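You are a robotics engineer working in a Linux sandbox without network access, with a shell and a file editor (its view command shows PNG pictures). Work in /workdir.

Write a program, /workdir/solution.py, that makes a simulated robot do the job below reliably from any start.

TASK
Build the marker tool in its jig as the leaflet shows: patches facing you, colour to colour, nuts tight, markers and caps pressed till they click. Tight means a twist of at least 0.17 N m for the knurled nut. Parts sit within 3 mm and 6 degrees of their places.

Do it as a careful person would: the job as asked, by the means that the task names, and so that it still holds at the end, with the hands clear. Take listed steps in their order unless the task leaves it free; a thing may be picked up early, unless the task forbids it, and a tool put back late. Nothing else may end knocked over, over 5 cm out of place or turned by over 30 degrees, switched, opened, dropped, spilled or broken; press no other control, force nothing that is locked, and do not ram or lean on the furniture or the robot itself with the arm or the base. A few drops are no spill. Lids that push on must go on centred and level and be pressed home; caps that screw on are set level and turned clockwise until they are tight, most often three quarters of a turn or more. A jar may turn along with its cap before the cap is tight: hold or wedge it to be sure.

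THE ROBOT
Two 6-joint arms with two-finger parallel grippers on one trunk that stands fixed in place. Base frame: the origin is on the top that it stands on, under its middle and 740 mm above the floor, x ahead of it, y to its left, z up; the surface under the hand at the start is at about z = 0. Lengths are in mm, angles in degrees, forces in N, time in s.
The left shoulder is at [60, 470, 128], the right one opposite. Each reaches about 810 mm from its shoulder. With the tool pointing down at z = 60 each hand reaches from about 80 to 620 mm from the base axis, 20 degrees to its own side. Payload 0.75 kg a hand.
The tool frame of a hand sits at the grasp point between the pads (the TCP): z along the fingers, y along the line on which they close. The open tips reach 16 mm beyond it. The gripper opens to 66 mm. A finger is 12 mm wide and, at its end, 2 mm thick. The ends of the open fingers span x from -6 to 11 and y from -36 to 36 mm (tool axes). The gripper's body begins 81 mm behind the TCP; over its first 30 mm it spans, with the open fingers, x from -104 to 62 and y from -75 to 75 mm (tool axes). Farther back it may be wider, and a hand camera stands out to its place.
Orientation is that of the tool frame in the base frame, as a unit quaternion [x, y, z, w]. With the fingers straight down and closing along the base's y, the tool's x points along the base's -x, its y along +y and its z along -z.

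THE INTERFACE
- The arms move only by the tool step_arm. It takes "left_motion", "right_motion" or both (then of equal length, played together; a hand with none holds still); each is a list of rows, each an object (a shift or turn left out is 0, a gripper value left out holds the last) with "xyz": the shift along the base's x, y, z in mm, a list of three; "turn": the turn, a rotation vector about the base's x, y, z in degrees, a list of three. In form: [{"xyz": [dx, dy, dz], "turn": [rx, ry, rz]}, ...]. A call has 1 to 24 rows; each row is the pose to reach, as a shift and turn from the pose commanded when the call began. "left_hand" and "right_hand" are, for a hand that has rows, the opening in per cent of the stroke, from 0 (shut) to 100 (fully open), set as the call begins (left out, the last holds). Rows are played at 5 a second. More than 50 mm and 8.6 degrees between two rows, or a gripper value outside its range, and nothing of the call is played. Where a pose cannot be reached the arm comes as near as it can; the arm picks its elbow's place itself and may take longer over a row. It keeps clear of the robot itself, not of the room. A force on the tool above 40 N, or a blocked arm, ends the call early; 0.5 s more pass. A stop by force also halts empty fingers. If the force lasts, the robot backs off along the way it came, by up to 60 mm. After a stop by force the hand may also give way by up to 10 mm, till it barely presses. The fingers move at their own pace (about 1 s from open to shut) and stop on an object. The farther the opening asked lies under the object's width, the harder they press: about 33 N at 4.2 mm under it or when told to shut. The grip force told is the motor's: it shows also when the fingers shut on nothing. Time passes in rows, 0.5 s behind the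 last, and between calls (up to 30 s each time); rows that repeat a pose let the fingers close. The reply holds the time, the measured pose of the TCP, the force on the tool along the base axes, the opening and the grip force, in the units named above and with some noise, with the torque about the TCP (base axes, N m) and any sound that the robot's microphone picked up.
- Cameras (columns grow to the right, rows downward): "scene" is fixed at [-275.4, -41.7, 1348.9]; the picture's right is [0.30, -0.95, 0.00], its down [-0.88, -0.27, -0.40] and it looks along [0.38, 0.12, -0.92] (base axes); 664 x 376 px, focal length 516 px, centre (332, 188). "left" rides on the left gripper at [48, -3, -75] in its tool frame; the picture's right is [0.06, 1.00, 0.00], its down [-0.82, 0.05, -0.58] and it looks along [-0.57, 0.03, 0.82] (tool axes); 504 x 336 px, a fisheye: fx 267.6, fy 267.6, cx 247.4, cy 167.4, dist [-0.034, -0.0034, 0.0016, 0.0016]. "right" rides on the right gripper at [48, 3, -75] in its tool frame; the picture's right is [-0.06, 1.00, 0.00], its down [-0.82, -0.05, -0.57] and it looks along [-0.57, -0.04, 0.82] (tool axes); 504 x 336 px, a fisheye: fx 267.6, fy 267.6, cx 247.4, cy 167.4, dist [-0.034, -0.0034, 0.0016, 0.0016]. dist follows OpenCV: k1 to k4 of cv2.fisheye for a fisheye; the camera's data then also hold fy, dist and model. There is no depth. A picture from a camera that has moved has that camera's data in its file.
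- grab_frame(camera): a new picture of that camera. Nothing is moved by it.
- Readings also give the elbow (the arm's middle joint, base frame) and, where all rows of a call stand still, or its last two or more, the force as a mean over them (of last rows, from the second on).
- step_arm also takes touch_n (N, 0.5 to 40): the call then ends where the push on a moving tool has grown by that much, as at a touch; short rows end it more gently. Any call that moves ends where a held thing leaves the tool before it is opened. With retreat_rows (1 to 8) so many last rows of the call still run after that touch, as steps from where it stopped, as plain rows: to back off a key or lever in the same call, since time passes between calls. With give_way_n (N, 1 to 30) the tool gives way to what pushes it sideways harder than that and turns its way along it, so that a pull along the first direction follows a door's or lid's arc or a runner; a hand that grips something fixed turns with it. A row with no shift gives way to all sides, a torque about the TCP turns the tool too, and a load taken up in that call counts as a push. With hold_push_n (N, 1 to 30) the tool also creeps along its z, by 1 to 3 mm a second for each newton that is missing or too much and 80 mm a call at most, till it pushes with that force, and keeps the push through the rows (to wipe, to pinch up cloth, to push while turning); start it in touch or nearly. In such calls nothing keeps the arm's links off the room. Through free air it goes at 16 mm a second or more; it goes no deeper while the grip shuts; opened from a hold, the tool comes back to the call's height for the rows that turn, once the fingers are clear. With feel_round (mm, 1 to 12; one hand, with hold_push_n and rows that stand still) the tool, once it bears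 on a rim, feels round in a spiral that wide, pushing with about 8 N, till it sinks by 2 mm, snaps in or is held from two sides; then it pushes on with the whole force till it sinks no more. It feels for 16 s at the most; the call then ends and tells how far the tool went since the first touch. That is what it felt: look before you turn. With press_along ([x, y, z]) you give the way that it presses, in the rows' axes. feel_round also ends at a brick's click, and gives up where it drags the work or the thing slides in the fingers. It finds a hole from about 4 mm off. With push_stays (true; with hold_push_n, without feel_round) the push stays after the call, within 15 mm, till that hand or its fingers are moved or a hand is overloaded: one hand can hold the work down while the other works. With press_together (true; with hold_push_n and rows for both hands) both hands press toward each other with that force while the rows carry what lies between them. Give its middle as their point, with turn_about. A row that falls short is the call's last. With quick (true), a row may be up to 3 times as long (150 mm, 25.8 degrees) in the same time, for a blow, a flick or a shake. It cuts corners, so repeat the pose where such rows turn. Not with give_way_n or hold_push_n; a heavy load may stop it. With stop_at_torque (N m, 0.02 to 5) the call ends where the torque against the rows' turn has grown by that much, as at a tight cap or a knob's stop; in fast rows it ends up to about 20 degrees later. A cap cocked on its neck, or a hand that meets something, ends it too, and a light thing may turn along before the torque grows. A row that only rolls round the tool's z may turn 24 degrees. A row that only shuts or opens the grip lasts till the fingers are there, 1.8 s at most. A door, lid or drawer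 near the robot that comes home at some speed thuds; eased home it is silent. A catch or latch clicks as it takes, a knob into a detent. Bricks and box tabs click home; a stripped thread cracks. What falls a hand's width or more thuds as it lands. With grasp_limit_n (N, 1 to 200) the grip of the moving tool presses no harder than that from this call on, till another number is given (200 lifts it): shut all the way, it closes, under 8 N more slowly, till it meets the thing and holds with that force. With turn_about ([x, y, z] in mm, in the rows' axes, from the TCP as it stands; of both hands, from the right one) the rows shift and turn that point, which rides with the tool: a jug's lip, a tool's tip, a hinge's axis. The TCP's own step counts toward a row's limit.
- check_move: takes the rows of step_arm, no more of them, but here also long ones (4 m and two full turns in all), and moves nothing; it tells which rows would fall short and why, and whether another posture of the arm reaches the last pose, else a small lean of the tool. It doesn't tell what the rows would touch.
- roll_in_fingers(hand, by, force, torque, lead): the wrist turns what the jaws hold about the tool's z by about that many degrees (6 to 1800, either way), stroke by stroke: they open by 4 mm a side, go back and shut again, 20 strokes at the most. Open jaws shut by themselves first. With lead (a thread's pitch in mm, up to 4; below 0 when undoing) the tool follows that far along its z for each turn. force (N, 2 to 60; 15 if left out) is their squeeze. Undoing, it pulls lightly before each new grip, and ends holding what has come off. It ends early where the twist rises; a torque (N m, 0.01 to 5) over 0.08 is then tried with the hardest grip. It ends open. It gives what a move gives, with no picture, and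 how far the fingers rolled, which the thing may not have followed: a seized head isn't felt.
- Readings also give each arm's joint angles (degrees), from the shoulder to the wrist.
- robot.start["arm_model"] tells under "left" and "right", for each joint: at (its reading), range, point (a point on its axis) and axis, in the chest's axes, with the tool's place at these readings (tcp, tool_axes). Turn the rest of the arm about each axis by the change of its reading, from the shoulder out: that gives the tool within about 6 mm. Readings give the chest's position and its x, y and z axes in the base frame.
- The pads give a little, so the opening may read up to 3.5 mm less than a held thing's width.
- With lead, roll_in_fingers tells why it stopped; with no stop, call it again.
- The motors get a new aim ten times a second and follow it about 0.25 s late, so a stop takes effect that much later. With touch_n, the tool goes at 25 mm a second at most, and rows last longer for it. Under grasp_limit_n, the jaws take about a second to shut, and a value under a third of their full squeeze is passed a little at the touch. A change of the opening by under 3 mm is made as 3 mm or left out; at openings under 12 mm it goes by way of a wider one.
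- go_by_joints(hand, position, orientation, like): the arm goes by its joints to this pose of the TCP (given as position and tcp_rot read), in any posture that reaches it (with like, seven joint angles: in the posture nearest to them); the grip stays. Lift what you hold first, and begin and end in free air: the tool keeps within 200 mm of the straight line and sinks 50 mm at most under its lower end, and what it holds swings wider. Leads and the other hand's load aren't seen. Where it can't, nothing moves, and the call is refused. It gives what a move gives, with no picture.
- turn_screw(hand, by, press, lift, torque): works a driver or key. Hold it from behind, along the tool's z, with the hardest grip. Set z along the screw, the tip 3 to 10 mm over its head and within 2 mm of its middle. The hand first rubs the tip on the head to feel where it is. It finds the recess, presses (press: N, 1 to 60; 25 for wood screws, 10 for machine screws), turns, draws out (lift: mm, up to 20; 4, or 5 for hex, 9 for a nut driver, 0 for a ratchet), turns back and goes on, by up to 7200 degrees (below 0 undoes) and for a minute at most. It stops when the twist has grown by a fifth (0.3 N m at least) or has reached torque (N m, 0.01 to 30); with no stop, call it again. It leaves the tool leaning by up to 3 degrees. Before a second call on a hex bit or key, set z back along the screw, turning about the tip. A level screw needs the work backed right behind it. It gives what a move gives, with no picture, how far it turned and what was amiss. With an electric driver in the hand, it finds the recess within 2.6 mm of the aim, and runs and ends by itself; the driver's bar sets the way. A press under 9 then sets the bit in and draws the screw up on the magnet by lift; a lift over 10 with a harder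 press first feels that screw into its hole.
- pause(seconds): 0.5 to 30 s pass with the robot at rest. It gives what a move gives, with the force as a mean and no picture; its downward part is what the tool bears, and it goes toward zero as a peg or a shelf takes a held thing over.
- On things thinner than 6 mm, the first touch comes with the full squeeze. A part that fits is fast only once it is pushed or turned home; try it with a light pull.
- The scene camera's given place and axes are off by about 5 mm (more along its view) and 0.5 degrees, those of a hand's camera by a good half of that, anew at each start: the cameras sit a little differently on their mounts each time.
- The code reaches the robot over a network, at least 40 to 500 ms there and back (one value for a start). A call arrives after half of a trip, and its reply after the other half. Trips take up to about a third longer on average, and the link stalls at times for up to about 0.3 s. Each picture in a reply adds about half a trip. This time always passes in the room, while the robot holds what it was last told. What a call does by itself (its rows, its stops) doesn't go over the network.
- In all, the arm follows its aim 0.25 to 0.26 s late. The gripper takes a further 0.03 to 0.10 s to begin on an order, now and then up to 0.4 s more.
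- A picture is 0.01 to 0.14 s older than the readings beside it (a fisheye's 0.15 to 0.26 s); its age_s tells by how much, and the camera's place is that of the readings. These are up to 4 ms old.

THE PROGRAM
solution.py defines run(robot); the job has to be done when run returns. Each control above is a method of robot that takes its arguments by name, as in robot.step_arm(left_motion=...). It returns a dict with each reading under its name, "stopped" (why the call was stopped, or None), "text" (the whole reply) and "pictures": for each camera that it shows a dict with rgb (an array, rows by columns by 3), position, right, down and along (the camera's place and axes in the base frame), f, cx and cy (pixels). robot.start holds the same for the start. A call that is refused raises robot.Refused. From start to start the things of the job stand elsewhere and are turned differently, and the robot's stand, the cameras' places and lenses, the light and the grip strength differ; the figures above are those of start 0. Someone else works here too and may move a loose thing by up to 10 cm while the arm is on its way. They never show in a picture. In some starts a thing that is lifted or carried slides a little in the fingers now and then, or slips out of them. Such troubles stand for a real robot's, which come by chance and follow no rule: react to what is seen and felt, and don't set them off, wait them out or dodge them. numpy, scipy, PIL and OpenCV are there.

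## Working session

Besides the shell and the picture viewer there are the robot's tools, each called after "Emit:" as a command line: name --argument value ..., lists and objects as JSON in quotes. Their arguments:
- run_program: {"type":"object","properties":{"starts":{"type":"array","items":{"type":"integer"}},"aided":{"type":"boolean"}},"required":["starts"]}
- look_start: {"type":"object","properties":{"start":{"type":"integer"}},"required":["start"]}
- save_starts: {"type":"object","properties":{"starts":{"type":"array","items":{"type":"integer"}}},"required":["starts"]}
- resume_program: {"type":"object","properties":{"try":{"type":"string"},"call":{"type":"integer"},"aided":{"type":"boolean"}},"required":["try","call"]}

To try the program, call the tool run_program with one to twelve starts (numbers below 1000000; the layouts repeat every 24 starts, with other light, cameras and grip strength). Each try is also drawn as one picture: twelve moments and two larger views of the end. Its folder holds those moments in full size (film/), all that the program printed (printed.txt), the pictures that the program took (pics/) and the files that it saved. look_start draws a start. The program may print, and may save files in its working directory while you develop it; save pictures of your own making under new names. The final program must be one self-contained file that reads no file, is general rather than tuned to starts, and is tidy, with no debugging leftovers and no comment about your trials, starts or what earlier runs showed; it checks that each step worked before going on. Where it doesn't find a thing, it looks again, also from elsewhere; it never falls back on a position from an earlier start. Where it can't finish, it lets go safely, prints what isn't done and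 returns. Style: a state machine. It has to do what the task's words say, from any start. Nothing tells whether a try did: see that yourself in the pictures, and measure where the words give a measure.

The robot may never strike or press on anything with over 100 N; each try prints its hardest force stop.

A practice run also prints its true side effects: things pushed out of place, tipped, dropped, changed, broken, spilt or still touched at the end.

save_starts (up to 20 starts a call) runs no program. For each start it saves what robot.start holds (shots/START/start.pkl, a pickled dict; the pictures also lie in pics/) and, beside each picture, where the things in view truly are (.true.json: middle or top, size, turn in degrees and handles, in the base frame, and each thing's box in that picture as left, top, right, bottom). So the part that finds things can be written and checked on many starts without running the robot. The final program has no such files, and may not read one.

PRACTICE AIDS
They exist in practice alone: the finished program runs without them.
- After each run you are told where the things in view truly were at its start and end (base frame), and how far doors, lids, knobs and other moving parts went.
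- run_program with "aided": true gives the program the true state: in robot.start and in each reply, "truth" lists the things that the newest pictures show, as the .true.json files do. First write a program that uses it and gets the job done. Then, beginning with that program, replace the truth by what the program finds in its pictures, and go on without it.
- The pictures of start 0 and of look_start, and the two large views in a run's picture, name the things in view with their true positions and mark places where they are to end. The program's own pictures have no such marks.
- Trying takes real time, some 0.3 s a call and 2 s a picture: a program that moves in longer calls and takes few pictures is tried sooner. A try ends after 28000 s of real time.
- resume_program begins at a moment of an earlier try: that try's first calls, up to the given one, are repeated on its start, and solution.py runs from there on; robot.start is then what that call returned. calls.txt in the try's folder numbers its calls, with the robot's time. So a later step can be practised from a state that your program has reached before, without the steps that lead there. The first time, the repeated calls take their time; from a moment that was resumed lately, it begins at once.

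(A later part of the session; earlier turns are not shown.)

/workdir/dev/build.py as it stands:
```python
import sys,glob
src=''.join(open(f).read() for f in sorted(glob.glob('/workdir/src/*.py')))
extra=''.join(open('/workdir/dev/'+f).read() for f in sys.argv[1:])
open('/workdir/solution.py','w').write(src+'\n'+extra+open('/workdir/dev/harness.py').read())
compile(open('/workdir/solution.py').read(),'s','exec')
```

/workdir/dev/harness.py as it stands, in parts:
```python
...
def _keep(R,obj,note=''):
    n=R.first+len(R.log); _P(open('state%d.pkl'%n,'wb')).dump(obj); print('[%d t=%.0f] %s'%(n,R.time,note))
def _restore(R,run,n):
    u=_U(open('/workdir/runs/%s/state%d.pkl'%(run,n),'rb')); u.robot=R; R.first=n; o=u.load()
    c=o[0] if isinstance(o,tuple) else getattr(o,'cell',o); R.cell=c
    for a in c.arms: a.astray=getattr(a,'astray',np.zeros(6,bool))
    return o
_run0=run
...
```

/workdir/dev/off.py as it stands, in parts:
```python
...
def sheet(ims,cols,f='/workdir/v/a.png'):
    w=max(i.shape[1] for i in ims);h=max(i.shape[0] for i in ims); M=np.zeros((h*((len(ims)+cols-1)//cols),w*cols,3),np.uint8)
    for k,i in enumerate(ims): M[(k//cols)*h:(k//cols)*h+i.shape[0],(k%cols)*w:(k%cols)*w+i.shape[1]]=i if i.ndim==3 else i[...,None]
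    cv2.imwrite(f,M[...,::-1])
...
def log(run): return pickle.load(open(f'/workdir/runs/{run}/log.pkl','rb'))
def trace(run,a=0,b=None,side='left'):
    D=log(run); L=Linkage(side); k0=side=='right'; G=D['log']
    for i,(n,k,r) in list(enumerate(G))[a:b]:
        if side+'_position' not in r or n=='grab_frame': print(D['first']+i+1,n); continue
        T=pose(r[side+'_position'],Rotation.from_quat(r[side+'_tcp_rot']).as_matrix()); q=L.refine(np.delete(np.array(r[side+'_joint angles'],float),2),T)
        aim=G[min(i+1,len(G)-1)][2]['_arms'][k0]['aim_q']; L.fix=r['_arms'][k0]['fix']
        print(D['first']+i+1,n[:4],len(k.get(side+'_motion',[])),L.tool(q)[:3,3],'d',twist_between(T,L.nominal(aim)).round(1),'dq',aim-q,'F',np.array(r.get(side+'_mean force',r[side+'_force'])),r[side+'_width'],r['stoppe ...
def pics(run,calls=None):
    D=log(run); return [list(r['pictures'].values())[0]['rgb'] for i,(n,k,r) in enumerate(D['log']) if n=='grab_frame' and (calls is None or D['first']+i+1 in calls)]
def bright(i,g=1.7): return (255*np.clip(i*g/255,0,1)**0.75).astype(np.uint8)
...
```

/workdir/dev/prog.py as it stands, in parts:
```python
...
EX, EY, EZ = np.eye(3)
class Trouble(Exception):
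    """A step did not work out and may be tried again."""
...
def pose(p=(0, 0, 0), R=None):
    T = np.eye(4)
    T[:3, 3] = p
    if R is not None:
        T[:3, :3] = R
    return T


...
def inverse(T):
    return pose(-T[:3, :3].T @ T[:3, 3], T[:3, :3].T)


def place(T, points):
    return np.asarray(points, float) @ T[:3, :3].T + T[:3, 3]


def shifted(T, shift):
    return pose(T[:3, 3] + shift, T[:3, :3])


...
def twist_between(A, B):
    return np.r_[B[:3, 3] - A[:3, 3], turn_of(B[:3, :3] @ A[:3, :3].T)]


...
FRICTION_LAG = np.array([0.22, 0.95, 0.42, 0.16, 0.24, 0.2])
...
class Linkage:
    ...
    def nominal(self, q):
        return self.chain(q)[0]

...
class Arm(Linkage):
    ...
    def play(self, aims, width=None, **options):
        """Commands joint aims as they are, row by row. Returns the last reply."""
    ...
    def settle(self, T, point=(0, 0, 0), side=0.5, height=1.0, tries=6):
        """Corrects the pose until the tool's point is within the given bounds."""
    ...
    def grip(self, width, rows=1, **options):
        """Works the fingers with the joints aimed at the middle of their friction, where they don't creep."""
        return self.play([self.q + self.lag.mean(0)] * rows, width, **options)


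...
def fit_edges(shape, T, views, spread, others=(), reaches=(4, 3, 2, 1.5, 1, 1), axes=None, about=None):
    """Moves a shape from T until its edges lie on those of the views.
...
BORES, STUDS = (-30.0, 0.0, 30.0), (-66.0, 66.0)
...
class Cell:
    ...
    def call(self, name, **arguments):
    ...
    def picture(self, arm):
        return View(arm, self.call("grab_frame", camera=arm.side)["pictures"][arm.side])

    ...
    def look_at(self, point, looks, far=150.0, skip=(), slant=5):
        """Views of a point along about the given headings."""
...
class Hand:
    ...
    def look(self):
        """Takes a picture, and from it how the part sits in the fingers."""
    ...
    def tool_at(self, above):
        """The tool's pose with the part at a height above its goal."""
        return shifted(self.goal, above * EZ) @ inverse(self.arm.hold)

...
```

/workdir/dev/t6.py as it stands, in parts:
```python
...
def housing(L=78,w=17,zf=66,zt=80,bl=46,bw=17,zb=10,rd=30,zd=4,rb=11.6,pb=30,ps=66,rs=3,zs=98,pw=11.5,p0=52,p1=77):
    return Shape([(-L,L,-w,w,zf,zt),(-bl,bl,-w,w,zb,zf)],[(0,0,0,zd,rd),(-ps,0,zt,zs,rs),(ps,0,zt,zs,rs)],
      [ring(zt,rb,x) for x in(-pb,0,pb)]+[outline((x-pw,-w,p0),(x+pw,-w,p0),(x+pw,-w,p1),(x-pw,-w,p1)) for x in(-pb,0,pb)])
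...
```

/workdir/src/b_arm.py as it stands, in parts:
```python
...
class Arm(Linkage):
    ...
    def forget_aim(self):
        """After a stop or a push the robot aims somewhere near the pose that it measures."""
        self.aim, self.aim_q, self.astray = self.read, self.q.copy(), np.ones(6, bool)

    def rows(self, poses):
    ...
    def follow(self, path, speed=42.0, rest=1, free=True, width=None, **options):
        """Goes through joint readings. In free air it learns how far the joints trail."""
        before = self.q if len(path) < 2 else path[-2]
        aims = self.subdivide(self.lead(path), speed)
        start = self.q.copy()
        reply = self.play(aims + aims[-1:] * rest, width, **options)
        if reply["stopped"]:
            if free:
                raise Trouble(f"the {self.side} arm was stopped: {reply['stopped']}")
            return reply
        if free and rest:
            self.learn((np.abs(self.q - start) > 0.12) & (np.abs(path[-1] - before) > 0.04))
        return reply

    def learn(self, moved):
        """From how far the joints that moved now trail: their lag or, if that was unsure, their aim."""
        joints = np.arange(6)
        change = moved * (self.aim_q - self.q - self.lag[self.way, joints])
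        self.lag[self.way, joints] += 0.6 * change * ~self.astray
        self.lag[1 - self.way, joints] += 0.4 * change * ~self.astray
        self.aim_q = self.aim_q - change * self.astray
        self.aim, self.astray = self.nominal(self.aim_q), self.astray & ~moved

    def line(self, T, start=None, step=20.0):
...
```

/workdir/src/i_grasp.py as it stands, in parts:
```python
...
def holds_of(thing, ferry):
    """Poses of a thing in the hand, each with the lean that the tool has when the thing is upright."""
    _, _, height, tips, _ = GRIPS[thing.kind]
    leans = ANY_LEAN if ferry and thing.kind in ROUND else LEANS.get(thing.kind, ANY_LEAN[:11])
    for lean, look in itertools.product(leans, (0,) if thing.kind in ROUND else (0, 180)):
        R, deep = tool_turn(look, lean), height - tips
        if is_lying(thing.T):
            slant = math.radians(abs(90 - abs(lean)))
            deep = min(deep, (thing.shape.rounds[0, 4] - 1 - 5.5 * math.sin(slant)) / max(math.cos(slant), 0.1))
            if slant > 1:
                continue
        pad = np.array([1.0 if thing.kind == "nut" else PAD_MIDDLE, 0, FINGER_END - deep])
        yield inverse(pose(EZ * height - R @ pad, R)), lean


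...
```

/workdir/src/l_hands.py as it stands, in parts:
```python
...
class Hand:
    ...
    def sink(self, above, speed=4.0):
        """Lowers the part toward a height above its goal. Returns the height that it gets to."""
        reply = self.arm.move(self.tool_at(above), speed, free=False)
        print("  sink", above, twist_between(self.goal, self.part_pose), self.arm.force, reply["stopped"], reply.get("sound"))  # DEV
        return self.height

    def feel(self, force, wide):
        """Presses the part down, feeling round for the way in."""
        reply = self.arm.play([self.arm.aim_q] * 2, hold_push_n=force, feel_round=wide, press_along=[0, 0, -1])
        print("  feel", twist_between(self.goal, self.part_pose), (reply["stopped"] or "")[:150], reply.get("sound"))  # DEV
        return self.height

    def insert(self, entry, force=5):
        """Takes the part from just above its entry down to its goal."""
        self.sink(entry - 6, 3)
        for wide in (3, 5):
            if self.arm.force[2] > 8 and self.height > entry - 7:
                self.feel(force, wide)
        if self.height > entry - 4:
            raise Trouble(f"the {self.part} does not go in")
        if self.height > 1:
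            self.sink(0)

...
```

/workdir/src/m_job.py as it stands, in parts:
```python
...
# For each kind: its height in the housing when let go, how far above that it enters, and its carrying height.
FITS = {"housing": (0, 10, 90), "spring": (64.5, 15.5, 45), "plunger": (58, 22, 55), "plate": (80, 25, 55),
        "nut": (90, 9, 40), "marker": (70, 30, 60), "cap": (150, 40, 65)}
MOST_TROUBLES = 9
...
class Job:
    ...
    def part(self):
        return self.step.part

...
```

View /workdir/v/a.png

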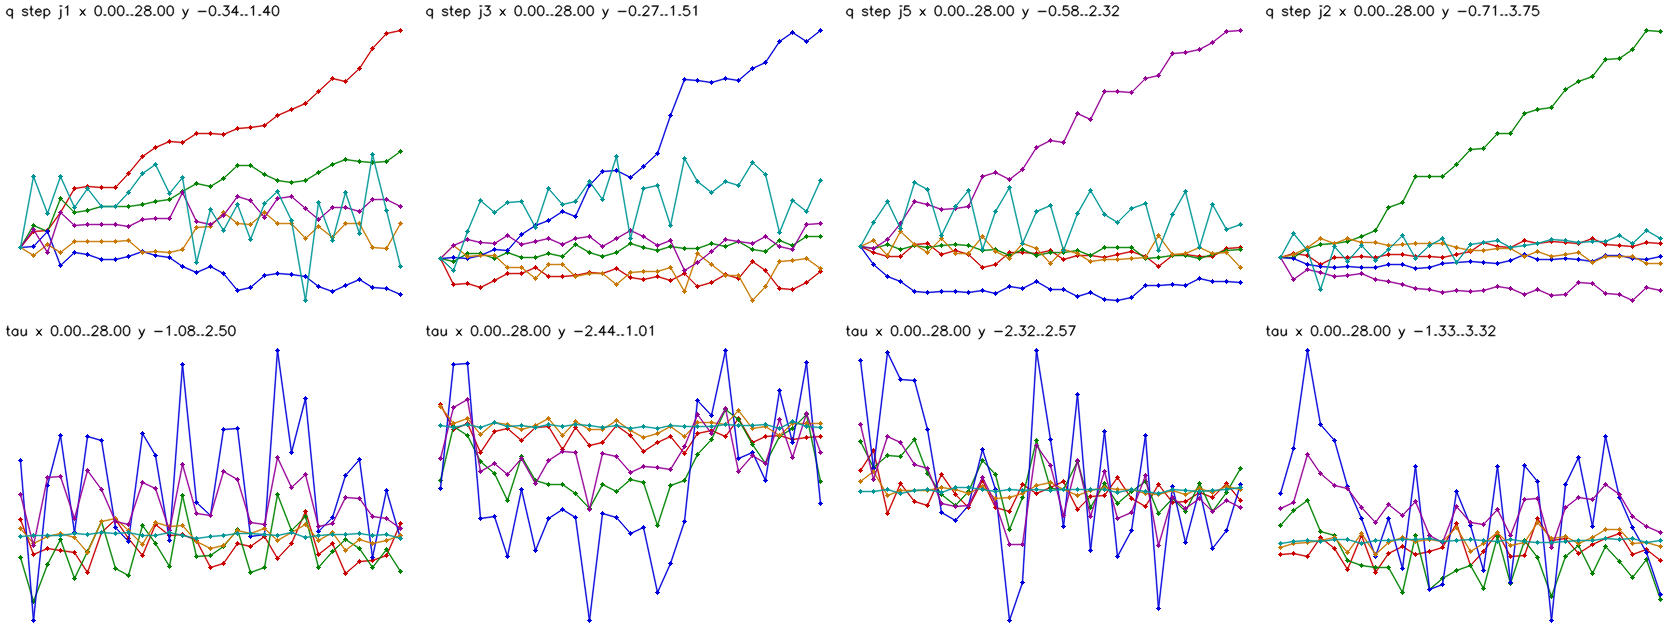

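```bash
cd /workdir; python3 - <<'E'
s=open('src/b_arm.py').read()
s=s.replace('''        self.aim, self.aim_q, self.astray = self.read, self.q.copy(), np.ones(6, bool)
''','''        self.aim, self.aim_q, self.astray = self.read, self.q.copy(), True

    def renew_aim(self):
        """Gives the robot a known aim again, where the arm stands in free air."""
        q = self.q + self.lag.mean(0)
        T = self.nominal(q)
        try:
            reply = self.cell.call("go_by_joints", hand=self.side, position=T[:3, 3].tolist(),
                                   orientation=Rotation.from_matrix(T[:3, :3]).as_quat().tolist(),
                                   like=np.insert(q, 2, 0).tolist())
        except self.cell.robot.Refused:
            return
        if reply["stopped"]:
            self.forget_aim()
        else:
            self.aim, self.aim_q, self.astray = T, q, False
''')
s=s.replace('''        start = self.q.copy()
''','')
s=s.replace('''        if free and rest:
            self.learn((np.abs(self.q - start) > 0.12) & (np.abs(path[-1] - before) > 0.04))
        return reply

    def learn(self, moved):
        """From how far the joints that moved now trail: their lag or, if that was unsure, their aim."""
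        joints = np.arange(6)
        change = moved * (self.aim_q - self.q - self.lag[self.way, joints])
        self.lag[self.way, joints] += 0.6 * change * ~self.astray
        self.lag[1 - self.way, joints] += 0.4 * change * ~self.astray
        self.aim_q = self.aim_q - change * self.astray
        self.aim, self.astray = self.nominal(self.aim_q), self.astray & ~moved
''','''        if free and self.astray:
            self.renew_aim()
        elif free and rest:
            self.learn(np.abs(path[-1] - before) > 0.08)
        return reply

    def learn(self, driven):
        """Takes note of how far the joints that were driven now trail."""
        joints = np.arange(6)
        change = driven * np.clip(self.aim_q - self.q - self.lag[self.way, joints], -1.5, 1.5)
        self.lag[self.way, joints] += 0.5 * change
        self.lag[1 - self.way, joints] += 0.35 * change
''')
open('src/b_arm.py','w').write(s)
s=open('src/l_hands.py').read()
s=s.replace('''        self.sink(entry - 6, 3)
        for wide in (3, 5):
            if self.arm.force[2] > 8 and self.height > entry - 7:
                self.feel(force, wide)
        if self.height > entry - 4:
            raise Trouble(f"the {self.part} does not go in")
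        if self.height > 1:
''','''        if self.sink(entry - 7, 3) > entry - 5 or self.arm.force[2] > 9:
            if self.feel(force, 3) > entry - 7 and self.feel(force, 5) > entry - 7:
                raise Trouble(f"the {self.part} does not go in")
        if self.height > 1.5:
''')
open('src/l_hands.py','w').write(s)
s=open('dev/harness.py').read()
s=s.replace("    for a in c.arms: a.astray=getattr(a,'astray',np.zeros(6,bool))\n","    for a in c.arms: a.astray=bool(np.any(a.astray))\n")
open('dev/harness.py','w').write(s)
E
cat > dev/x4.py <<'E'
_LIMIT=900
def _STOP(job,where=None): return job.part.kind=='plate'
def run(robot):
    job=_restore(robot,'021_start26',210); c=job.cell; arm=c.left; arm.astray=True; arm.lag=np.array([-FRICTION_LAG,FRICTION_LAG])+[0,-.9,-.3,0,0,0]
    for x in BORES: c.look_at(place(job.housing.T,(x,0,80)),(0,),110,c.room.things,-12)
    job.run(job.choose)
    c.look_at(c.housing.middle+30*EZ,(-50,50),150,c.room.things,22); _keep(robot,job,'plungers')
E
python3 dev/build.py x4.py
```

```text
(no output)
```

Emit:
resume_program --try "021_start26" --call 210

```text
start 26: the program ran to its end; ended at 595 s after 103 calls; force stops 0; side effects: none; picture: runs/027_start26/film.png
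truly, at the start (base frame, mm): tool housing middle [402.0, 161.0, 49.0], turned 169.0 degrees; retaining plate middle [393.0, 430.0, 21.0], turned -67.0 degrees; coil spring middle [171.0, 155.0, 15.0], turned 155.0 degrees; orange plunger middle [528.0, 539.0, 25.0], turned 155.0 degrees; coil spring middle [173.0, 358.0, 15.0], turned 122.0 degrees; purple plunger middle [120.0, 267.0, 25.0], turned 130.0 degrees; coil spring middle [516.0, 466.0, 15.0], turned 14.0 degrees; teal plunger middle [439.0, 243.0, 25.0], turned -77.0 degrees; orange marker middle [405.0, -19.0, 69.0], turned 96.0 degrees; orange marker cap middle [258.0, -62.0, 8.0], turned 118.0 degrees; purple marker middle [411.0, -70.0, 69.0], turned 96.0 degrees; purple marker cap middle [308.0, 66.0, 8.0], turned -36.0 degrees; teal marker middle [399.0, 33.0, 69.0], turned 96.0 degrees; teal marker cap middle [105.0, 3.0, 8.0], turned 72.0 degrees; knurled nut middle [204.0, 58.0, 8.0], turned -116.0 degrees; knurled nut middle [430.0, -145.0, 8.0], turned 127.0 degrees
truly, at the end (base frame, mm): tool housing middle [269.0, 215.0, 59.0], turned -90.0 degrees; retaining plate middle [393.0, 430.0, 21.0], turned -67.0 degrees; orange plunger middle [270.0, 245.0, 81.0], turned 100.0 degrees; purple plunger middle [270.0, 215.0, 81.0], turned 127.0 degrees; teal plunger middle [270.0, 184.0, 81.0], turned -92.0 degrees; orange marker middle [405.0, -19.0, 69.0], turned 96.0 degrees; orange marker cap middle [258.0, -62.0, 8.0], turned 118.0 degrees; purple marker middle [411.0, -70.0, 69.0], turned 96.0 degrees; purple marker cap middle [308.0, 66.0, 8.0], turned -36.0 degrees; teal marker middle [399.0, 33.0, 69.0], turned 96.0 degrees; teal marker cap middle [105.0, 3.0, 8.0], turned 72.0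 degrees; knurled nut middle [204.0, 58.0, 8.0], turned -116.0 degrees; knurled nut middle [430.0, -145.0, 8.0], turned 127.0 degrees; clamp bar middle [368.0, -541.0, 8.0], turned -91.0 degrees; contour slice middle [325.0, -310.0, 31.0], turned -91.0 degrees; marker stand middle [375.0, -22.0, 20.0], turned -84.0 degrees
st 3.7 lean 0 38 38
  pick teal plunger [ 0.86  1.26 -1.27  0.07 -0.27 -0.02] 0.88
  pick teal plunger [-0.05 -0.31 -0.96  0.09  0.13  0.05] 0.84
  grip 16.4 [-0.51  0.73 -0.37 -0.06 -0.35  0.57]
  hold [-0.33  0.22 -0.27  0.76  0.1   0.  ] [0.75 0.75 0.35] 16.4
  hold [ 0.42 -0.05  0.25  0.04  0.75  0.  ] [0.67 0.67 0.36] 16.4
  anchor [-0.36 -0.33 -0.22 -0.   -0.04 -0.06] 0.69
  hold [-0.08  0.06 -0.1  -0.04 -0.19  0.  ] [0.68 0.67 0.33] 16.4
  anchor [-0.16 -0.4  -0.45  0.01 -0.05 -0.06] 0.65
  aligned False [-0.53  0.44 24.18] [ 0.17  0.3  -0.01]
  sink 15 [ 0.26 -1.1  17.99  0.08  0.08 -0.09] [ 1.  -0.9  8.6] None None
  feel [  0.71  -0.45 -14.34  -0.09  -0.12  -0.11] stopped in row 2 (left hand): it sank and bears again, or is held from two sides; the commanded pose is now the measured one None
[246 t=493] teal plunger
purple plunger left  cost 3.7 lean 0 38 38
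  pick purple plunger [ 0.79  0.05 -0.66 -0.34 -0.5  -0.1 ] 0.77
  pick purple plunger [ 0.09 -0.17 -0.71 -0.19  0.1  -0.04] 0.83
  grip 16.8 [ 0.78 -0.21  0.52 -0.06  0.21 -0.23]
  hold [ 0.13  0.33  0.18  0.44  0.36 -0.  ] [0.72 0.72 0.43] 16.8
  hold [ 0.49 -0.15 -0.44  0.24  0.45 -0.  ] [0.68 0.67 0.45] 16.8
  anchor [-0.07 -0.78 -0.04 -0.02  0.08 -0.04] 0.73
  hold [ 0.01  0.2  -0.19 -0.27 -0.09  0.  ] [0.69 0.68 0.39] 16.8
  anchor [-0.08 -1.05 -0.08 -0.01  0.04 -0.02] 0.69
  aligned False [-1.05  0.73 25.51] [-0.01 -0.06  0.04]
  sink 15 [ 0.54  0.1  15.24 -0.1  -0.01 -0.07] [ 0.3 -0.5  4.9] None None
  sink 0 [ 0.46  0.05  0.67 -0.15 -0.11 -0.01] [ 1.5 -0.4  4.6] None None
[278 t=539] purple plunger
orange plunger left  cost 3.8 lean 0 38 38
  pick orange plunger [ 0.05  0.2  -0.4  -0.42  0.13 -0.09] 0.87
  pick orange plunger [-0.08 -0.11 -0.01 -0.13  0.08 -0.02] 0.93
  grip 16.8 [ 1.78 -1.07 -0.26  0.19  0.29 -0.08]
  hold [-0.57  1.3   0.11 -0.77  0.54  0.01] [0.76 0.75 0.37] 16.8
  hold [ 0.68 -0.03 -1.31  0.09  0.25 -0.  ] [0.7  0.68 0.34] 16.8
  anchor [ 0.32 -0.87 -0.83 -0.01  0.1   0.07] 0.64
  hold [ 0.02  0.    0.03 -0.03 -0.01  0.  ] [0.69 0.68 0.4 ] 16.8
  anchor [ 0.24 -0.8  -0.78 -0.04  0.07 -0.03] 0.62
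  aligned False [ 0.53 -0.34 25.6 ] [-0.15  0.01  0.47]
  sink 15 [ 0.67  0.79 15.31  0.26 -0.25  0.02] [ 0.8 -1.2  4.3] None None
  sink 0 [-0.2   0.56 -0.54  0.12  0.21  0.09] [ 0.5 -0.9  5.4] None None
[309 t=586] orange plunger
not done: plate, nut, nut, teal marker, purple marker, orange marker, teal cap, purple cap, orange cap
[313 t=594] plungers
real 88 s cpu 7 s
```

```bash
cd /workdir/dev; python3 -c "
from off import *
P=pics('027_start26'); sheet([bright(p,2.2) for p in P[:3]+P[-3:]],3)"
```

```text
(no output)
```

View /workdir/v/a.png

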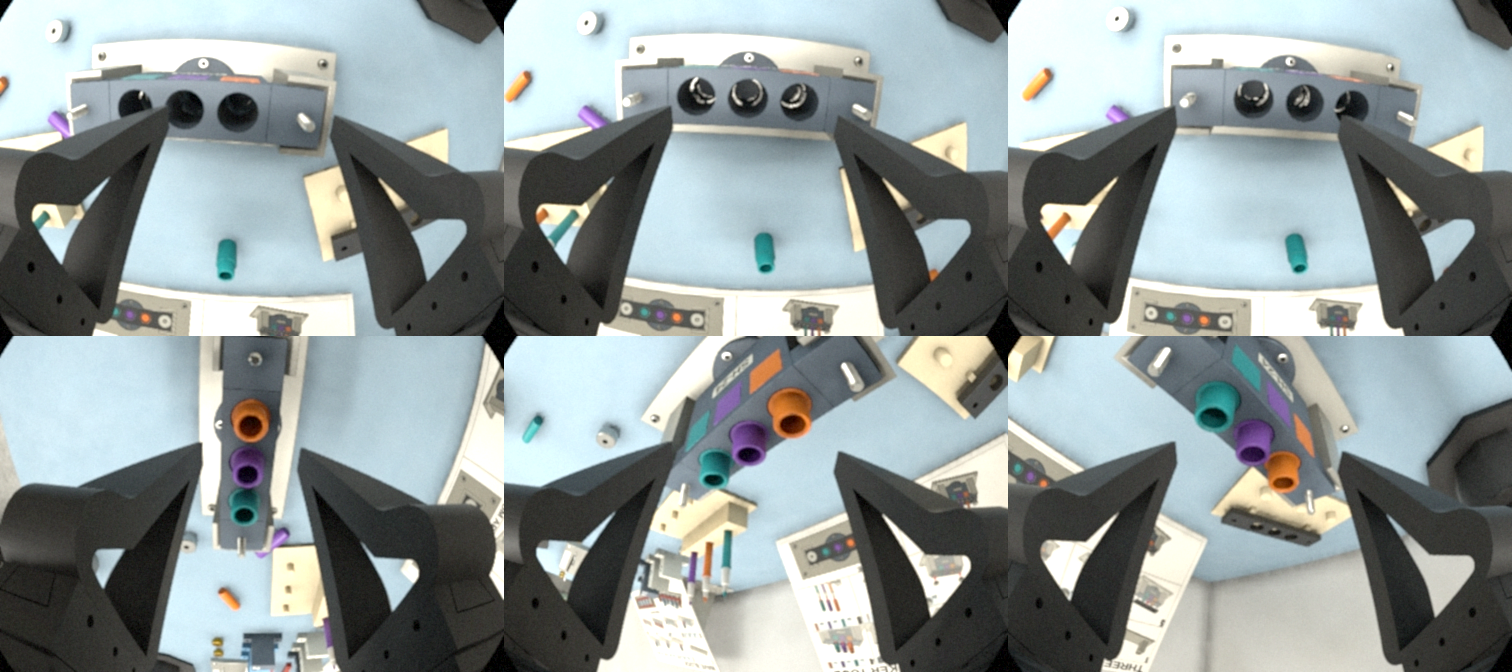

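```bash
cd /workdir; python3 - <<'E'
s=open('src/m_job.py').read()
s=s.replace('"plunger": (58, 22, 55), "plate": (80, 25, 55)','"plunger": (46.5, 33.5, 65), "plate": (80, 18, 50)').replace('"nut": (90, 9, 40)','"nut": (90, 8, 40)')
open('src/m_job.py','w').write(s)
s=open('src/i_grasp.py').read()
s=s.replace('1.0 if thing.kind == "nut"','0.5 if thing.kind == "nut"')
open('src/i_grasp.py','w').write(s)
E
cat > dev/x4.py <<'E'
_LIMIT=600
def _STOP(job,where=None): return job.part.kind=='nut' and where
def show(r): print([l for l in r['text'].split('\n') if not l.startswith(('right','chest','left_','left joints'))])
def run(robot):
    job=_restore(robot,'027_start26',313); c=job.cell; arm=c.left
    for st in job.steps[4:7]: st.part.T=job.housing.T@pose((st.x,0,46))
    job.run(job.choose); h=job.hand
    _keep(robot,job,'nut aligned')
    h.sink(3,3); h.feel(5,3); h.look(); _keep(robot,job,'nut on')
    for k in range(3):
        r=c.call('roll_in_fingers',hand='left',by=1800,force=15,torque=0.25,lead=0.8); show(r); print(h.height,arm.width,arm.force,arm.torque); c.picture(arm)
        if 'twist' in r['text'] or r['stopped']: break
E
python3 dev/build.py x4.py
```

```text
(no output)
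```

Emit:
resume_program --try "027_start26" --call 313

```text
start 26: the program ran to its end; ended at 871 s after 74 calls; force stops 0; side effects: none; picture: runs/028_start26/film.png
truly, at the start (base frame, mm): tool housing middle [402.0, 161.0, 49.0], turned 169.0 degrees; retaining plate middle [393.0, 430.0, 21.0], turned -67.0 degrees; coil spring middle [171.0, 155.0, 15.0], turned 155.0 degrees; orange plunger middle [528.0, 539.0, 25.0], turned 155.0 degrees; coil spring middle [173.0, 358.0, 15.0], turned 122.0 degrees; purple plunger middle [120.0, 267.0, 25.0], turned 130.0 degrees; coil spring middle [516.0, 466.0, 15.0], turned 14.0 degrees; teal plunger middle [439.0, 243.0, 25.0], turned -77.0 degrees; orange marker middle [405.0, -19.0, 69.0], turned 96.0 degrees; orange marker cap middle [258.0, -62.0, 8.0], turned 118.0 degrees; purple marker middle [411.0, -70.0, 69.0], turned 96.0 degrees; purple marker cap middle [308.0, 66.0, 8.0], turned -36.0 degrees; teal marker middle [399.0, 33.0, 69.0], turned 96.0 degrees; teal marker cap middle [105.0, 3.0, 8.0], turned 72.0 degrees; knurled nut middle [204.0, 58.0, 8.0], turned -116.0 degrees; knurled nut middle [430.0, -145.0, 8.0], turned 127.0 degrees
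truly, at the end (base frame, mm): tool housing middle [270.0, 215.0, 59.0], turned -90.0 degrees; retaining plate middle [269.0, 215.0, 95.0], turned -90.0 degrees; orange plunger middle [270.0, 245.0, 81.0], turned 101.0 degrees; purple plunger middle [270.0, 215.0, 81.0], turned 126.0 degrees; teal plunger middle [269.0, 186.0, 81.0], turned -95.0 degrees; orange marker middle [411.0, -19.0, 69.0], turned 100.0 degrees; orange marker cap middle [258.0, -62.0, 8.0], turned 118.0 degrees; purple marker middle [423.0, -71.0, 69.0], turned 115.0 degrees; purple marker cap middle [309.0, 66.0, 8.0], turned -38.0 degrees; teal marker middle [402.0, 32.0, 69.0], turned 100.0 degrees; teal marker cap middle [105.0, 3.0, 8.0], turned 72.0 degrees; knurled nut middle [204.0, 58.0, 8.0], turned -116.0 degrees; knurled nut middle [270.0, 281.0, 113.0], turned 142.0 degrees; peg board middle [365.0, 418.0, 10.0], turned -67.0 degrees; clamp bar middle [368.0, -541.0, 8.0], turned -91.0 degrees; contour slice middle [325.0, -310.0, 31.0], turned -91.0 degrees
[313 t=0] plate
plate left  cost 4.4 lean 0 54 54
  pick plate [ 0.71  0.6   0.3   0.03  0.15 -0.02] 1
  pick plate [ 0.07 -0.06 -0.09 -0.11  0.16 -0.02] 1
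  grip 32.9 [-0.27 -0.77 -0.13 -0.02  0.12  0.13]
  hold [-0.26  0.64 -0.13  0.74 -0.32 -0.03] [0.79 0.79 0.38] 32.9
  hold [-0.12 -0.07 -0.    0.71  0.02 -0.  ] [0.73 0.73 0.42] 32.9
  anchor [0. 0. 0. 0. 0. 0.] 0.0
  hold [ 0.05 -0.02 -0.07  0.14  0.05  0.  ] [0.74 0.74 0.3 ] 32.9
  anchor [0. 0. 0. 0. 0. 0.] 0.0
  aligned True [-0.33 -0.17 21.76] [ 0.    0.25 -0.01]
  sink 11 [ 0.34 -0.95 11.59 -0.15  0.08 -0.05] [ 0.5 -1.3  4.6] None None
  sink 0 [ 0.2  -0.56  0.52 -0.14 -0.1   0.07] [ 2.5 -0.6  5.2] None None
[335 t=629] plate
nut right aside cost 5.5 lean 15 43.2 43.2
  pick nut [ 1.02 -2.65 -1.7   0.17  0.02 -0.  ] 0.77
  pick nut [-0.15 -0.2  -0.02  0.38  0.16 -0.  ] 0.87
  grip 21.3 [0.45 2.58 0.73 0.22 0.15 0.49]
  hold [ 0.08 -0.66 -0.61 -0.23  0.91  0.07] [0.81 0.37 0.28] 21.3
  hold [-0.02 -0.09  0.03  0.06  0.2  -0.02] [0.75 0.62 0.31] 21.3
  sink -0.3 [-1.61 -2.52 -0.29 -0.03  0.47  0.54] [ 4.4 13.5 -2.2] None None
[357 t=673] nut
nut left  cost 4.1 lean 0 43.2 43.2
  pick nut [ 0.67 -3.39 -2.18  0.19  0.17 -0.12] 0.77
  pick nut [ 0.03  0.24 -0.11  0.59 -0.13 -0.28] 0.86
  grip 22.8 [-0.47 -0.05  0.01 -0.21  0.32  0.23]
  hold [ 0.22  0.61 -1.3   0.57  2.51 -0.03] [0.7  0.55 0.26] 22.8
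  hold [ 0.45  0.16  0.19 -0.3   1.46  0.02] [0.63 0.64 0.28] 22.8
  anchor [0. 0. 0. 0. 0. 0.] 0.3
  hold [ 0.29 -0.12 -1.55  0.05 -1.11 -0.  ] [0.68 0.61 0.3 ] 22.8
  anchor [-0.42 -0.05  0.04 -0.   -0.01 -0.09] 0.32
  aligned False [-1.14 -0.22 10.13] [ 0.2   0.14 -0.15]
not done: nut, nut, teal marker, purple marker, orange marker, teal cap, purple cap, orange cap
[380 t=711] nut aligned
  sink 3 [ 1.59 -0.61  4.78 -0.2  -0.43 -0.1 ] [ 1.9 -0.9  8.8] None None
  feel [ 2.38 -1.61  0.05 -0.83  0.16 -1.14]  None
  hold [ 0.97  0.04 -4.16  0.52  3.21 -0.05] [0.7  0.27 0.31] 22.4
[383 t=730] nut on
['time_s: 805.7', 'fingers rolled: 461.0', 'strokes: 5']
4.391656202495199 65.8 [ 1.58 -0.53  0.97] [0.15 0.15 0.  ]
['time_s: 870.0', 'fingers rolled: 0.0', 'strokes: 2', 'stopped: the twist at the wrist rose to the torque asked for']
0.32135155028792894 65.5 [ 0.05 -0.52 -0.24] [-0.16 -0.21 -0.01]
real 169 s cpu 6 s
```

```bash
cd /workdir/dev; python3 -c "
from off import *
P=pics('028_start26'); sheet([bright(p,2.2) for p in P[-13:-10]+P[-9:-6]+P[-3:]],3); trace('028_start26',32,44,'right'); trace('028_start26',66)" | cut -c1-170
```

```text
346 step 5 [ 424.05 -150.52   18.49] d [ 2.7 -3.4 -9.  -0.3  0.6 -1.3] dq [-0.61  1.21 -0.33  0.26 -0.16  0.67] F [ 8.32 10.5   9.66] 21.3 
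347 step 8 [ 424.42 -153.66   52.24] d [ 6.6  2.4 15.   1.7 -1.3 -0.8] dq [-0.47 -1.06 -1.29  0.33  0.27  0.16] F [-1.9  -1.61 -7.21] 21.3 
348 grab_frame
349 step 21 [180.52 -25.23  67.18] d [ 0.4  1.8  6.2  2.3 -1.8 -0.5] dq [ 0.61 -1.46  1.5  -2.03 -2.66  2.15] F [ 3.67 12.79 -1.41] 21.3 
350 step 7 [176.94 -26.72  23.14] d [ -0.2   0.1 -10.9   0.3  -1.5  -1.1] dq [ 0.83  0.92  1.18 -3.05 -2.68  3.97] F [1.65 2.91 4.38] 21.3 
351 grab_frame
352 step 2 [176.35 -22.59  27.93] d [ 0.6  3.9  6.8  2.3 -1.8 -0.9] dq [ 0.74 -1.13  1.01 -2.91 -2.44  3.54] F [ 4.  11.8 -2.3] 21.3 
353 step 2 [178.85 -14.79  26.32] d [ 0.4  4.9 -5.   1.  -1.5 -1.1] dq [ 0.82  0.8   0.18 -3.09 -2.11  4.05] F [ -2.4 -12.1  -0.2] 21.3 
354 step 5 [176.77 -24.11  21.22] d [ 0.4  3.7  7.5  2.2 -1.9 -1.3] dq [ 0.88 -1.19  0.91 -3.49 -2.05  4.57] F [ 4.4 13.5 -2.2] 21.3 
355 step 2 [176.13 -25.35  20.74] d [ 3.   2.4  0.9  1.3 -1.4 -1. ] dq [ 0.33 -0.2   0.55 -2.57 -1.76  3.07] F [-0.2 -0.1 -2.3] 21.3 
356 step 4 [176.28 -26.47  20.67] d [ 2.3  2.3  0.5  1.2 -1.4 -0.9] dq [ 0.39 -0.18  0.59 -2.45 -1.76  2.99] F [-0.24 -0.04 -2.26] 43.4 
357 step 7 [171.86 -34.96  67.12] d [ 0.3  4.7 10.   2.4 -1.8 -0.8] dq [ 0.8  -1.31  0.46 -2.42 -1.75  3.01] F [ 0.08 -1.74 -7.09] 43.4 
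380 step 2 [267.61 278.17 129.97] d [ 2.1 -3.6  4.4 -0.7 -0.4 -0.1] dq [ 0.1  -0.06 -0.82  0.25  0.11 -0.07] F [-5.5  5.9 -3.6] 22.8 
381 step 5 [270.15 277.92 124.61] d [-1.  -0.6 -1.7 -0.2  0.3  0.2] dq [ 0.01  0.15  0.21  0.35 -0.22  0.07] F [ 1.9 -0.9  8.8] 22.8 
382 step 2 [271.14 277.13 119.89] d [ 0. -0.  0.  0.  0.  0.] dq [0. 0. 0. 0. 0. 0.] F [-0.69  0.24  9.7 ] 22.4 
383 grab_frame
384 roll 0 [270.78 277.49 120.01] d [  0.2  -0.4  -0.3  -1.    2.4 122.4] dq [ -0.87  -1.37   1.49   1.42  -2.37 121.01] F [ 1.58 -0.53  0.97] 65.8 
385 grab_frame
386 roll 0 [273.86 278.53 115.98] d [-2.9 -1.4  3.7 -2.7  1.3 68.2] dq [-0.86 -1.8   1.11  2.26 -1.26 66.41] F [ 0.05 -0.52 -0.24] 65.5 the twist at the wrist rose to the
387 grab_frame
```

View /workdir/v/a.png

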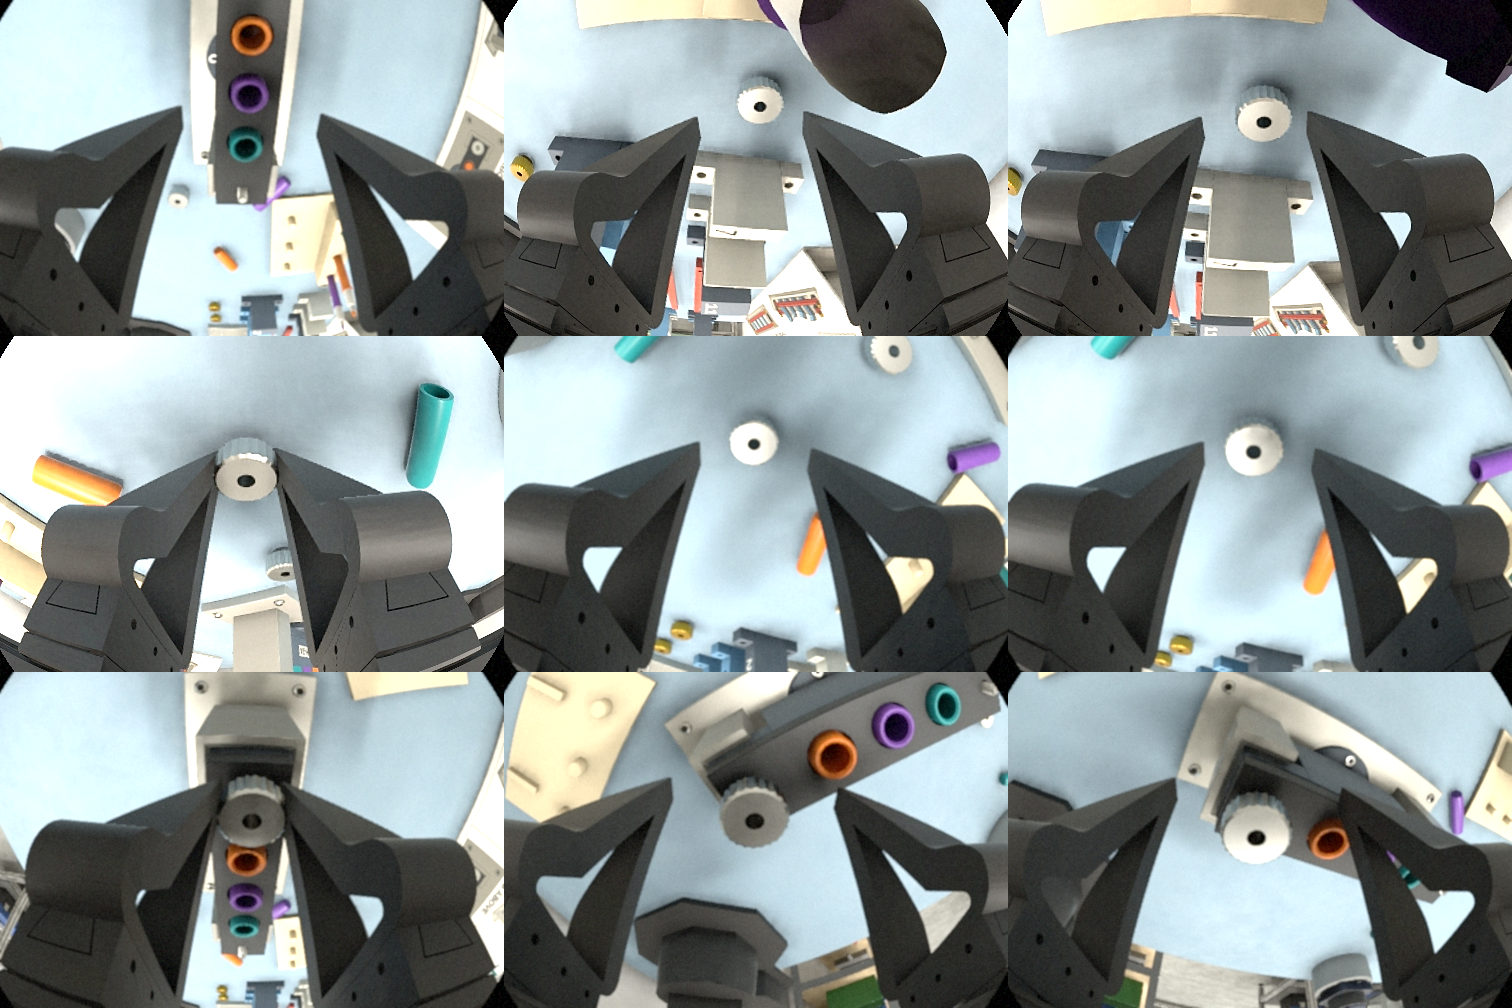

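View /workdir/runs/028_start26/film.png

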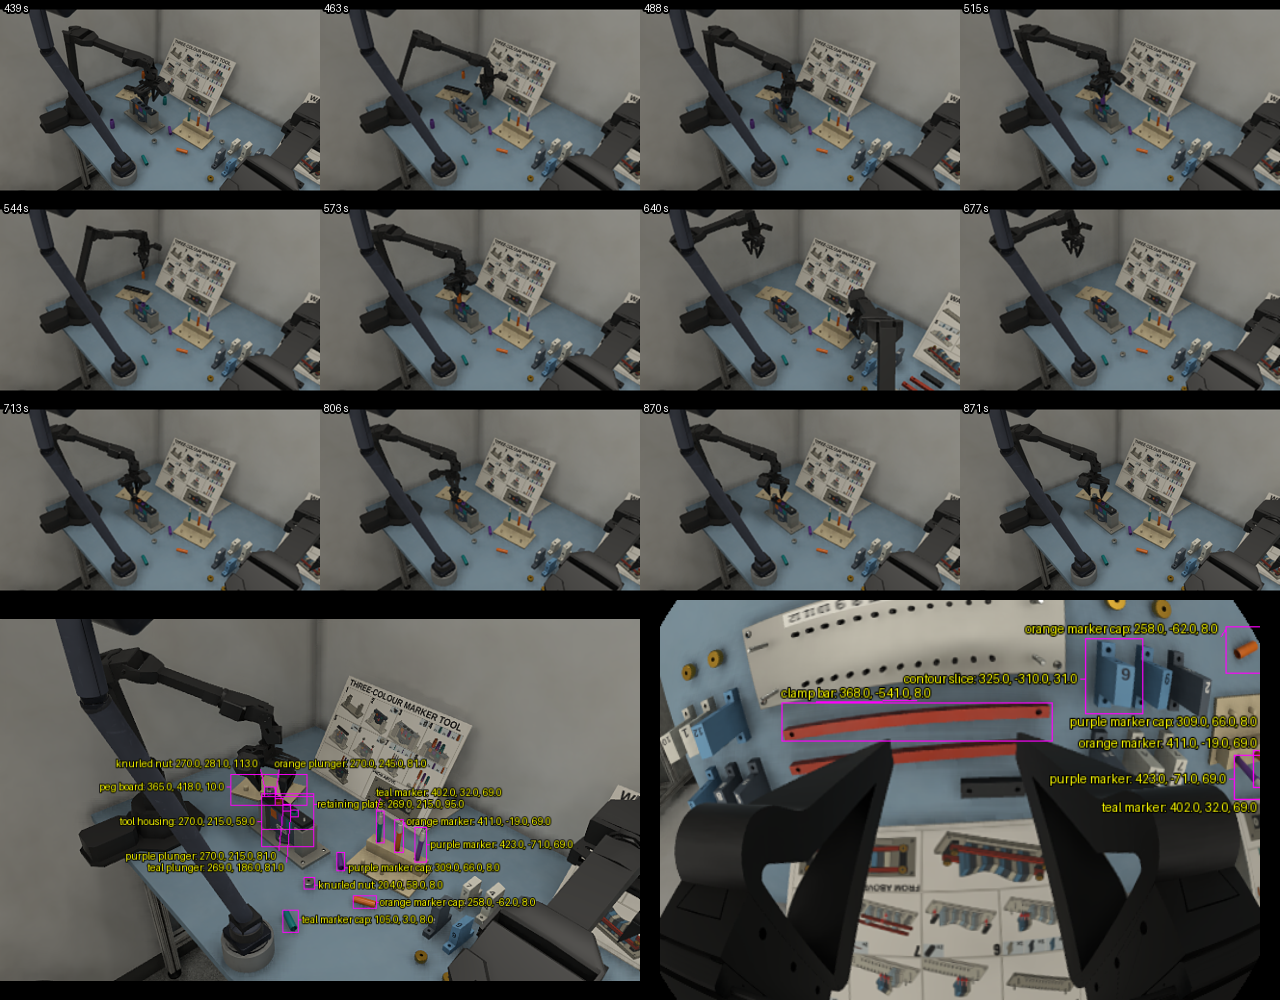

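```bash
cd /workdir; cat > dev/x4.py <<'E'
_LIMIT=600
def _STOP(job,where=None): return job.part.kind=='nut' and where
def show(r): print([l for l in r['text'].split('\n') if not l.startswith(('right','chest','left_','left joints','time'))])
def run(robot):
    job=_restore(robot,'028_start26',380); c=job.cell; arm=c.left; h=job.hand; nut=h.part
    arm.grip(0,3,grasp_limit_n=200); arm.settle(h.tool_at(10),place(arm.hold,(0,0,0)),0.6,1.5)
    h.sink(3,3); h.look(); _keep(robot,job,'nut on')
    def roll(q6,step,**o):
        a=arm.aim_q.copy(); n=math.ceil(abs(q6-a[5])/step); t=robot.time
        r=arm.play([np.r_[a[:5],a[5]+(q6-a[5])*(i+1)/n] for i in range(n)]+[np.r_[a[:5],q6]],**o)
        print('  roll',round(arm.q[5]),round(robot.time-t,1),twist_between(h.goal,pose(arm.T[:3,3]))[:3],arm.force,arm.torque,(r['stopped'] or '')[:90],r.get('sound')); return r
    tip=place(inverse(h.part_pose),arm.T[:3,3])[2]
    for k in range(10):
        r=roll(-160,20,stop_at_torque=0.2)
        arm.load=None; arm.grip(34,3); v=c.picture(arm); nut.T=shifted(h.goal,4*EZ)
        T,s=fit_edges(nut.shape,nut.T,[v],(0.5,0.5,3,1,1,1),reaches=(6,4,3,2,1.5,1)); print(k,twist_between(h.goal,T),round(s,2),[t for t in robot.truth if 'nut' in t['name'] and t['centre'][2]>50][0]['yaw'])
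        if r['stopped']: break
        roll(160,22); arm.settle(pose(T[:3,3]+tip*EZ,arm.T[:3,:3]),side=1,height=1.5,tries=2); arm.grip(0,3,grasp_limit_n=15)
    _keep(robot,job,'nut turned')
E
python3 dev/build.py x4.py
```

```text
(no output)
```

Emit:
resume_program --try "028_start26" --call 380 --aided true

```text
start 26: the program ran to its end; ended at 713 s after 2 calls; force stops 0; side effects: none; picture: runs/029_start26/film.png
truly, at the start (base frame, mm): tool housing middle [402.0, 161.0, 49.0], turned 169.0 degrees; retaining plate middle [393.0, 430.0, 21.0], turned -67.0 degrees; coil spring middle [171.0, 155.0, 15.0], turned 155.0 degrees; orange plunger middle [528.0, 539.0, 25.0], turned 155.0 degrees; coil spring middle [173.0, 358.0, 15.0], turned 122.0 degrees; purple plunger middle [120.0, 267.0, 25.0], turned 130.0 degrees; coil spring middle [516.0, 466.0, 15.0], turned 14.0 degrees; teal plunger middle [439.0, 243.0, 25.0], turned -77.0 degrees; orange marker middle [405.0, -19.0, 69.0], turned 96.0 degrees; orange marker cap middle [258.0, -62.0, 8.0], turned 118.0 degrees; purple marker middle [411.0, -70.0, 69.0], turned 96.0 degrees; purple marker cap middle [308.0, 66.0, 8.0], turned -36.0 degrees; teal marker middle [399.0, 33.0, 69.0], turned 96.0 degrees; teal marker cap middle [105.0, 3.0, 8.0], turned 72.0 degrees; knurled nut middle [204.0, 58.0, 8.0], turned -116.0 degrees; knurled nut middle [430.0, -145.0, 8.0], turned 127.0 degrees
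truly, at the end (base frame, mm): tool housing middle [270.0, 215.0, 59.0], turned -90.0 degrees; retaining plate middle [269.0, 215.0, 95.0], turned -90.0 degrees; orange plunger middle [269.0, 245.0, 81.0], turned 105.0 degrees; purple plunger middle [270.0, 215.0, 81.0], turned 127.0 degrees; teal plunger middle [270.0, 184.0, 81.0], turned -92.0 degrees; orange marker middle [411.0, -19.0, 69.0], turned 100.0 degrees; orange marker cap middle [258.0, -62.0, 8.0], turned 118.0 degrees; purple marker middle [423.0, -70.0, 69.0], turned 115.0 degrees; purple marker cap middle [309.0, 66.0, 8.0], turned -38.0 degrees; teal marker middle [402.0, 32.0, 69.0], turned 100.0 degrees; teal marker cap middle [105.0, 3.0, 8.0], turned 72.0 degrees; knurled nut middle [204.0, 58.0, 8.0], turned -116.0 degrees; knurled nut middle [229.0, -71.0, 8.0], turned 73.0 degrees; marker stand middle [381.0, -24.0, 20.0], turned -80.0 degrees; contour slice middle [325.0, -206.0, 39.0], turned -88.0 degrees; contour slice middle [435.0, -206.0, 28.0], turned -91.0 degrees
Traceback (most recent call last):
  File "solution.py", line 2015, in run
    try: _run0(R)
         ~~~~~^^^
  File "solution.py", line 1960, in run
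    arm.grip(0,3,grasp_limit_n=200); arm.settle(h.tool_at(10),place(arm.hold,(0,0,0)),0.6,1.5)
                                     ~~~~~~~~~~^^^^^^^^^^^^^^^^^^^^^^^^^^^^^^^^^^^^^^^^^^^^^^^
  File "solution.py", line 365, in settle
    self.move(T)
    ~~~~~~~~~^^^
  File "solution.py", line 353, in move
    return self.follow(path, speed + 14, **options)
           ~~~~~~~~~~~^^^^^^^^^^^^^^^^^^^^^^^^^^^^^
  File "solution.py", line 319, in follow
    raise Trouble(f"the {self.side} arm was stopped: {reply['stopped']}")
<run_path>.Trouble: the left arm was stopped: out of reach

real 1 s cpu 1 s
```

```bash
cd /workdir/dev; python3 -c "
from off import *
D=log('029_start26'); print(D['start']['text'][:700]); print(D['log'][-1][2]['text'][-500:]); print(log('028_start26')['log'][66][2]['text'][:300])"; cd ..; diff <(head -380 runs/028_start26/calls.txt) <(head -380 runs/029_start26/calls.txt) | head -20; sed -n 355,362p runs/029_start26/calls.txt
```

```text
time_s: 709.8
left_position: [301.3, 103.7, 91.9]
left_tcp_rot: [0.639, 0.769, -0.007, -0.007]
left_force: [-6.9, 8.5, -3.2]
left_ft_torque: [-0.16, -0.18, 0.03]
left_width: 0.0
left_grip_force: 0.1
left_joint angles: [56.2, 19.7, 0.0, 89.4, 1.1, 71.4, -23.8]
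left_elbow: [148.0, 339.1, 390.2]
right_position: [303.1, -468.9, 263.1]
right_tcp_rot: [0.04, 0.999, 0.02, 0.008]
right_force: [0.2, 0.9, 0.1]
right_ft_torque: [-0.02, 0.05, -0.03]
right_width: 43.4
right_grip_force: 0.1
right_joint angles: [-1.6, -22.2, 0.0, 105.6, 2.3, 95.7, 3.1]
right_elbow: [2.1, -468.0, 428.1]
left joints allow a turn about the tool's z of: [150.0, -190.0]
chest position: [0.1, 0.1, 127.7]
chest axes: [[1.0, 0.0, 
 the arm is stretched; short by 5.0 mm and 0.0 degrees)
right_position: [303.1, -468.9, 263.1]
right_tcp_rot: [0.04, 0.999, 0.02, 0.008]
right_force: [1.1, 0.7, 0.7]
right_ft_torque: [-0.04, 0.0, -0.02]
right_width: 43.4
right_grip_force: 0.0
right_joint angles: [-1.6, -22.2, 0.0, 105.6, 2.3, 95.7, 3.1]
right_elbow: [2.1, -468.0, 428.1]
left joints allow a turn about the tool's z of: [160.0, -180.0]
chest position: [0.1, 0.1, 127.7]
chest axes: [[1.0, 0.0, 0.0], [0.0, 1.0, 0.0], [0.0, 0.0, 1.0]]
time_s: 710.9
left_position: [269.0, 282.7, 130.0]
left_tcp_rot: [0.723, 0.691, -0.007, 0.012]
left_force: [-5.5, 5.9, -3.6]
left_ft_torque: [-0.06, -0.02, 0.05]
left_width: 22.8
left_grip_force: 22.2
left_joint angles: [41.2, -12.2, 0.0, 122.5, 0.9, 68.4, -51.8]
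left_elbow: [55.8, 474.0, 433.8]
rig
352,380c352,380
< 352 664.2 s step_arm
< 353 665.4 s step_arm
< 354 667.3 s step_arm
< 355 668.6 s step_arm
< 356 670.4 s step_arm
< 357 672.7 s step_arm
< 358 677.1 s step_arm
< 359 682.0 s step_arm
< 360 682.3 s grab_frame
< 361 684.2 s step_arm
< 362 684.5 s grab_frame
< 363 686.5 s step_arm
< 364 688.3 s step_arm
< 365 690.6 s step_arm
< 366 690.9 s grab_frame
< 367 695.0 s step_arm
< 368 696.9 s step_arm
< 369 698.1 s step_arm
< 370 698.5 s grab_frame
355 668.5 s step_arm
356 670.3 s step_arm
357 672.6 s step_arm
358 677.0 s step_arm
359 681.9 s step_arm
360 682.2 s grab_frame
361 684.1 s step_arm
362 684.4 s grab_frame
```

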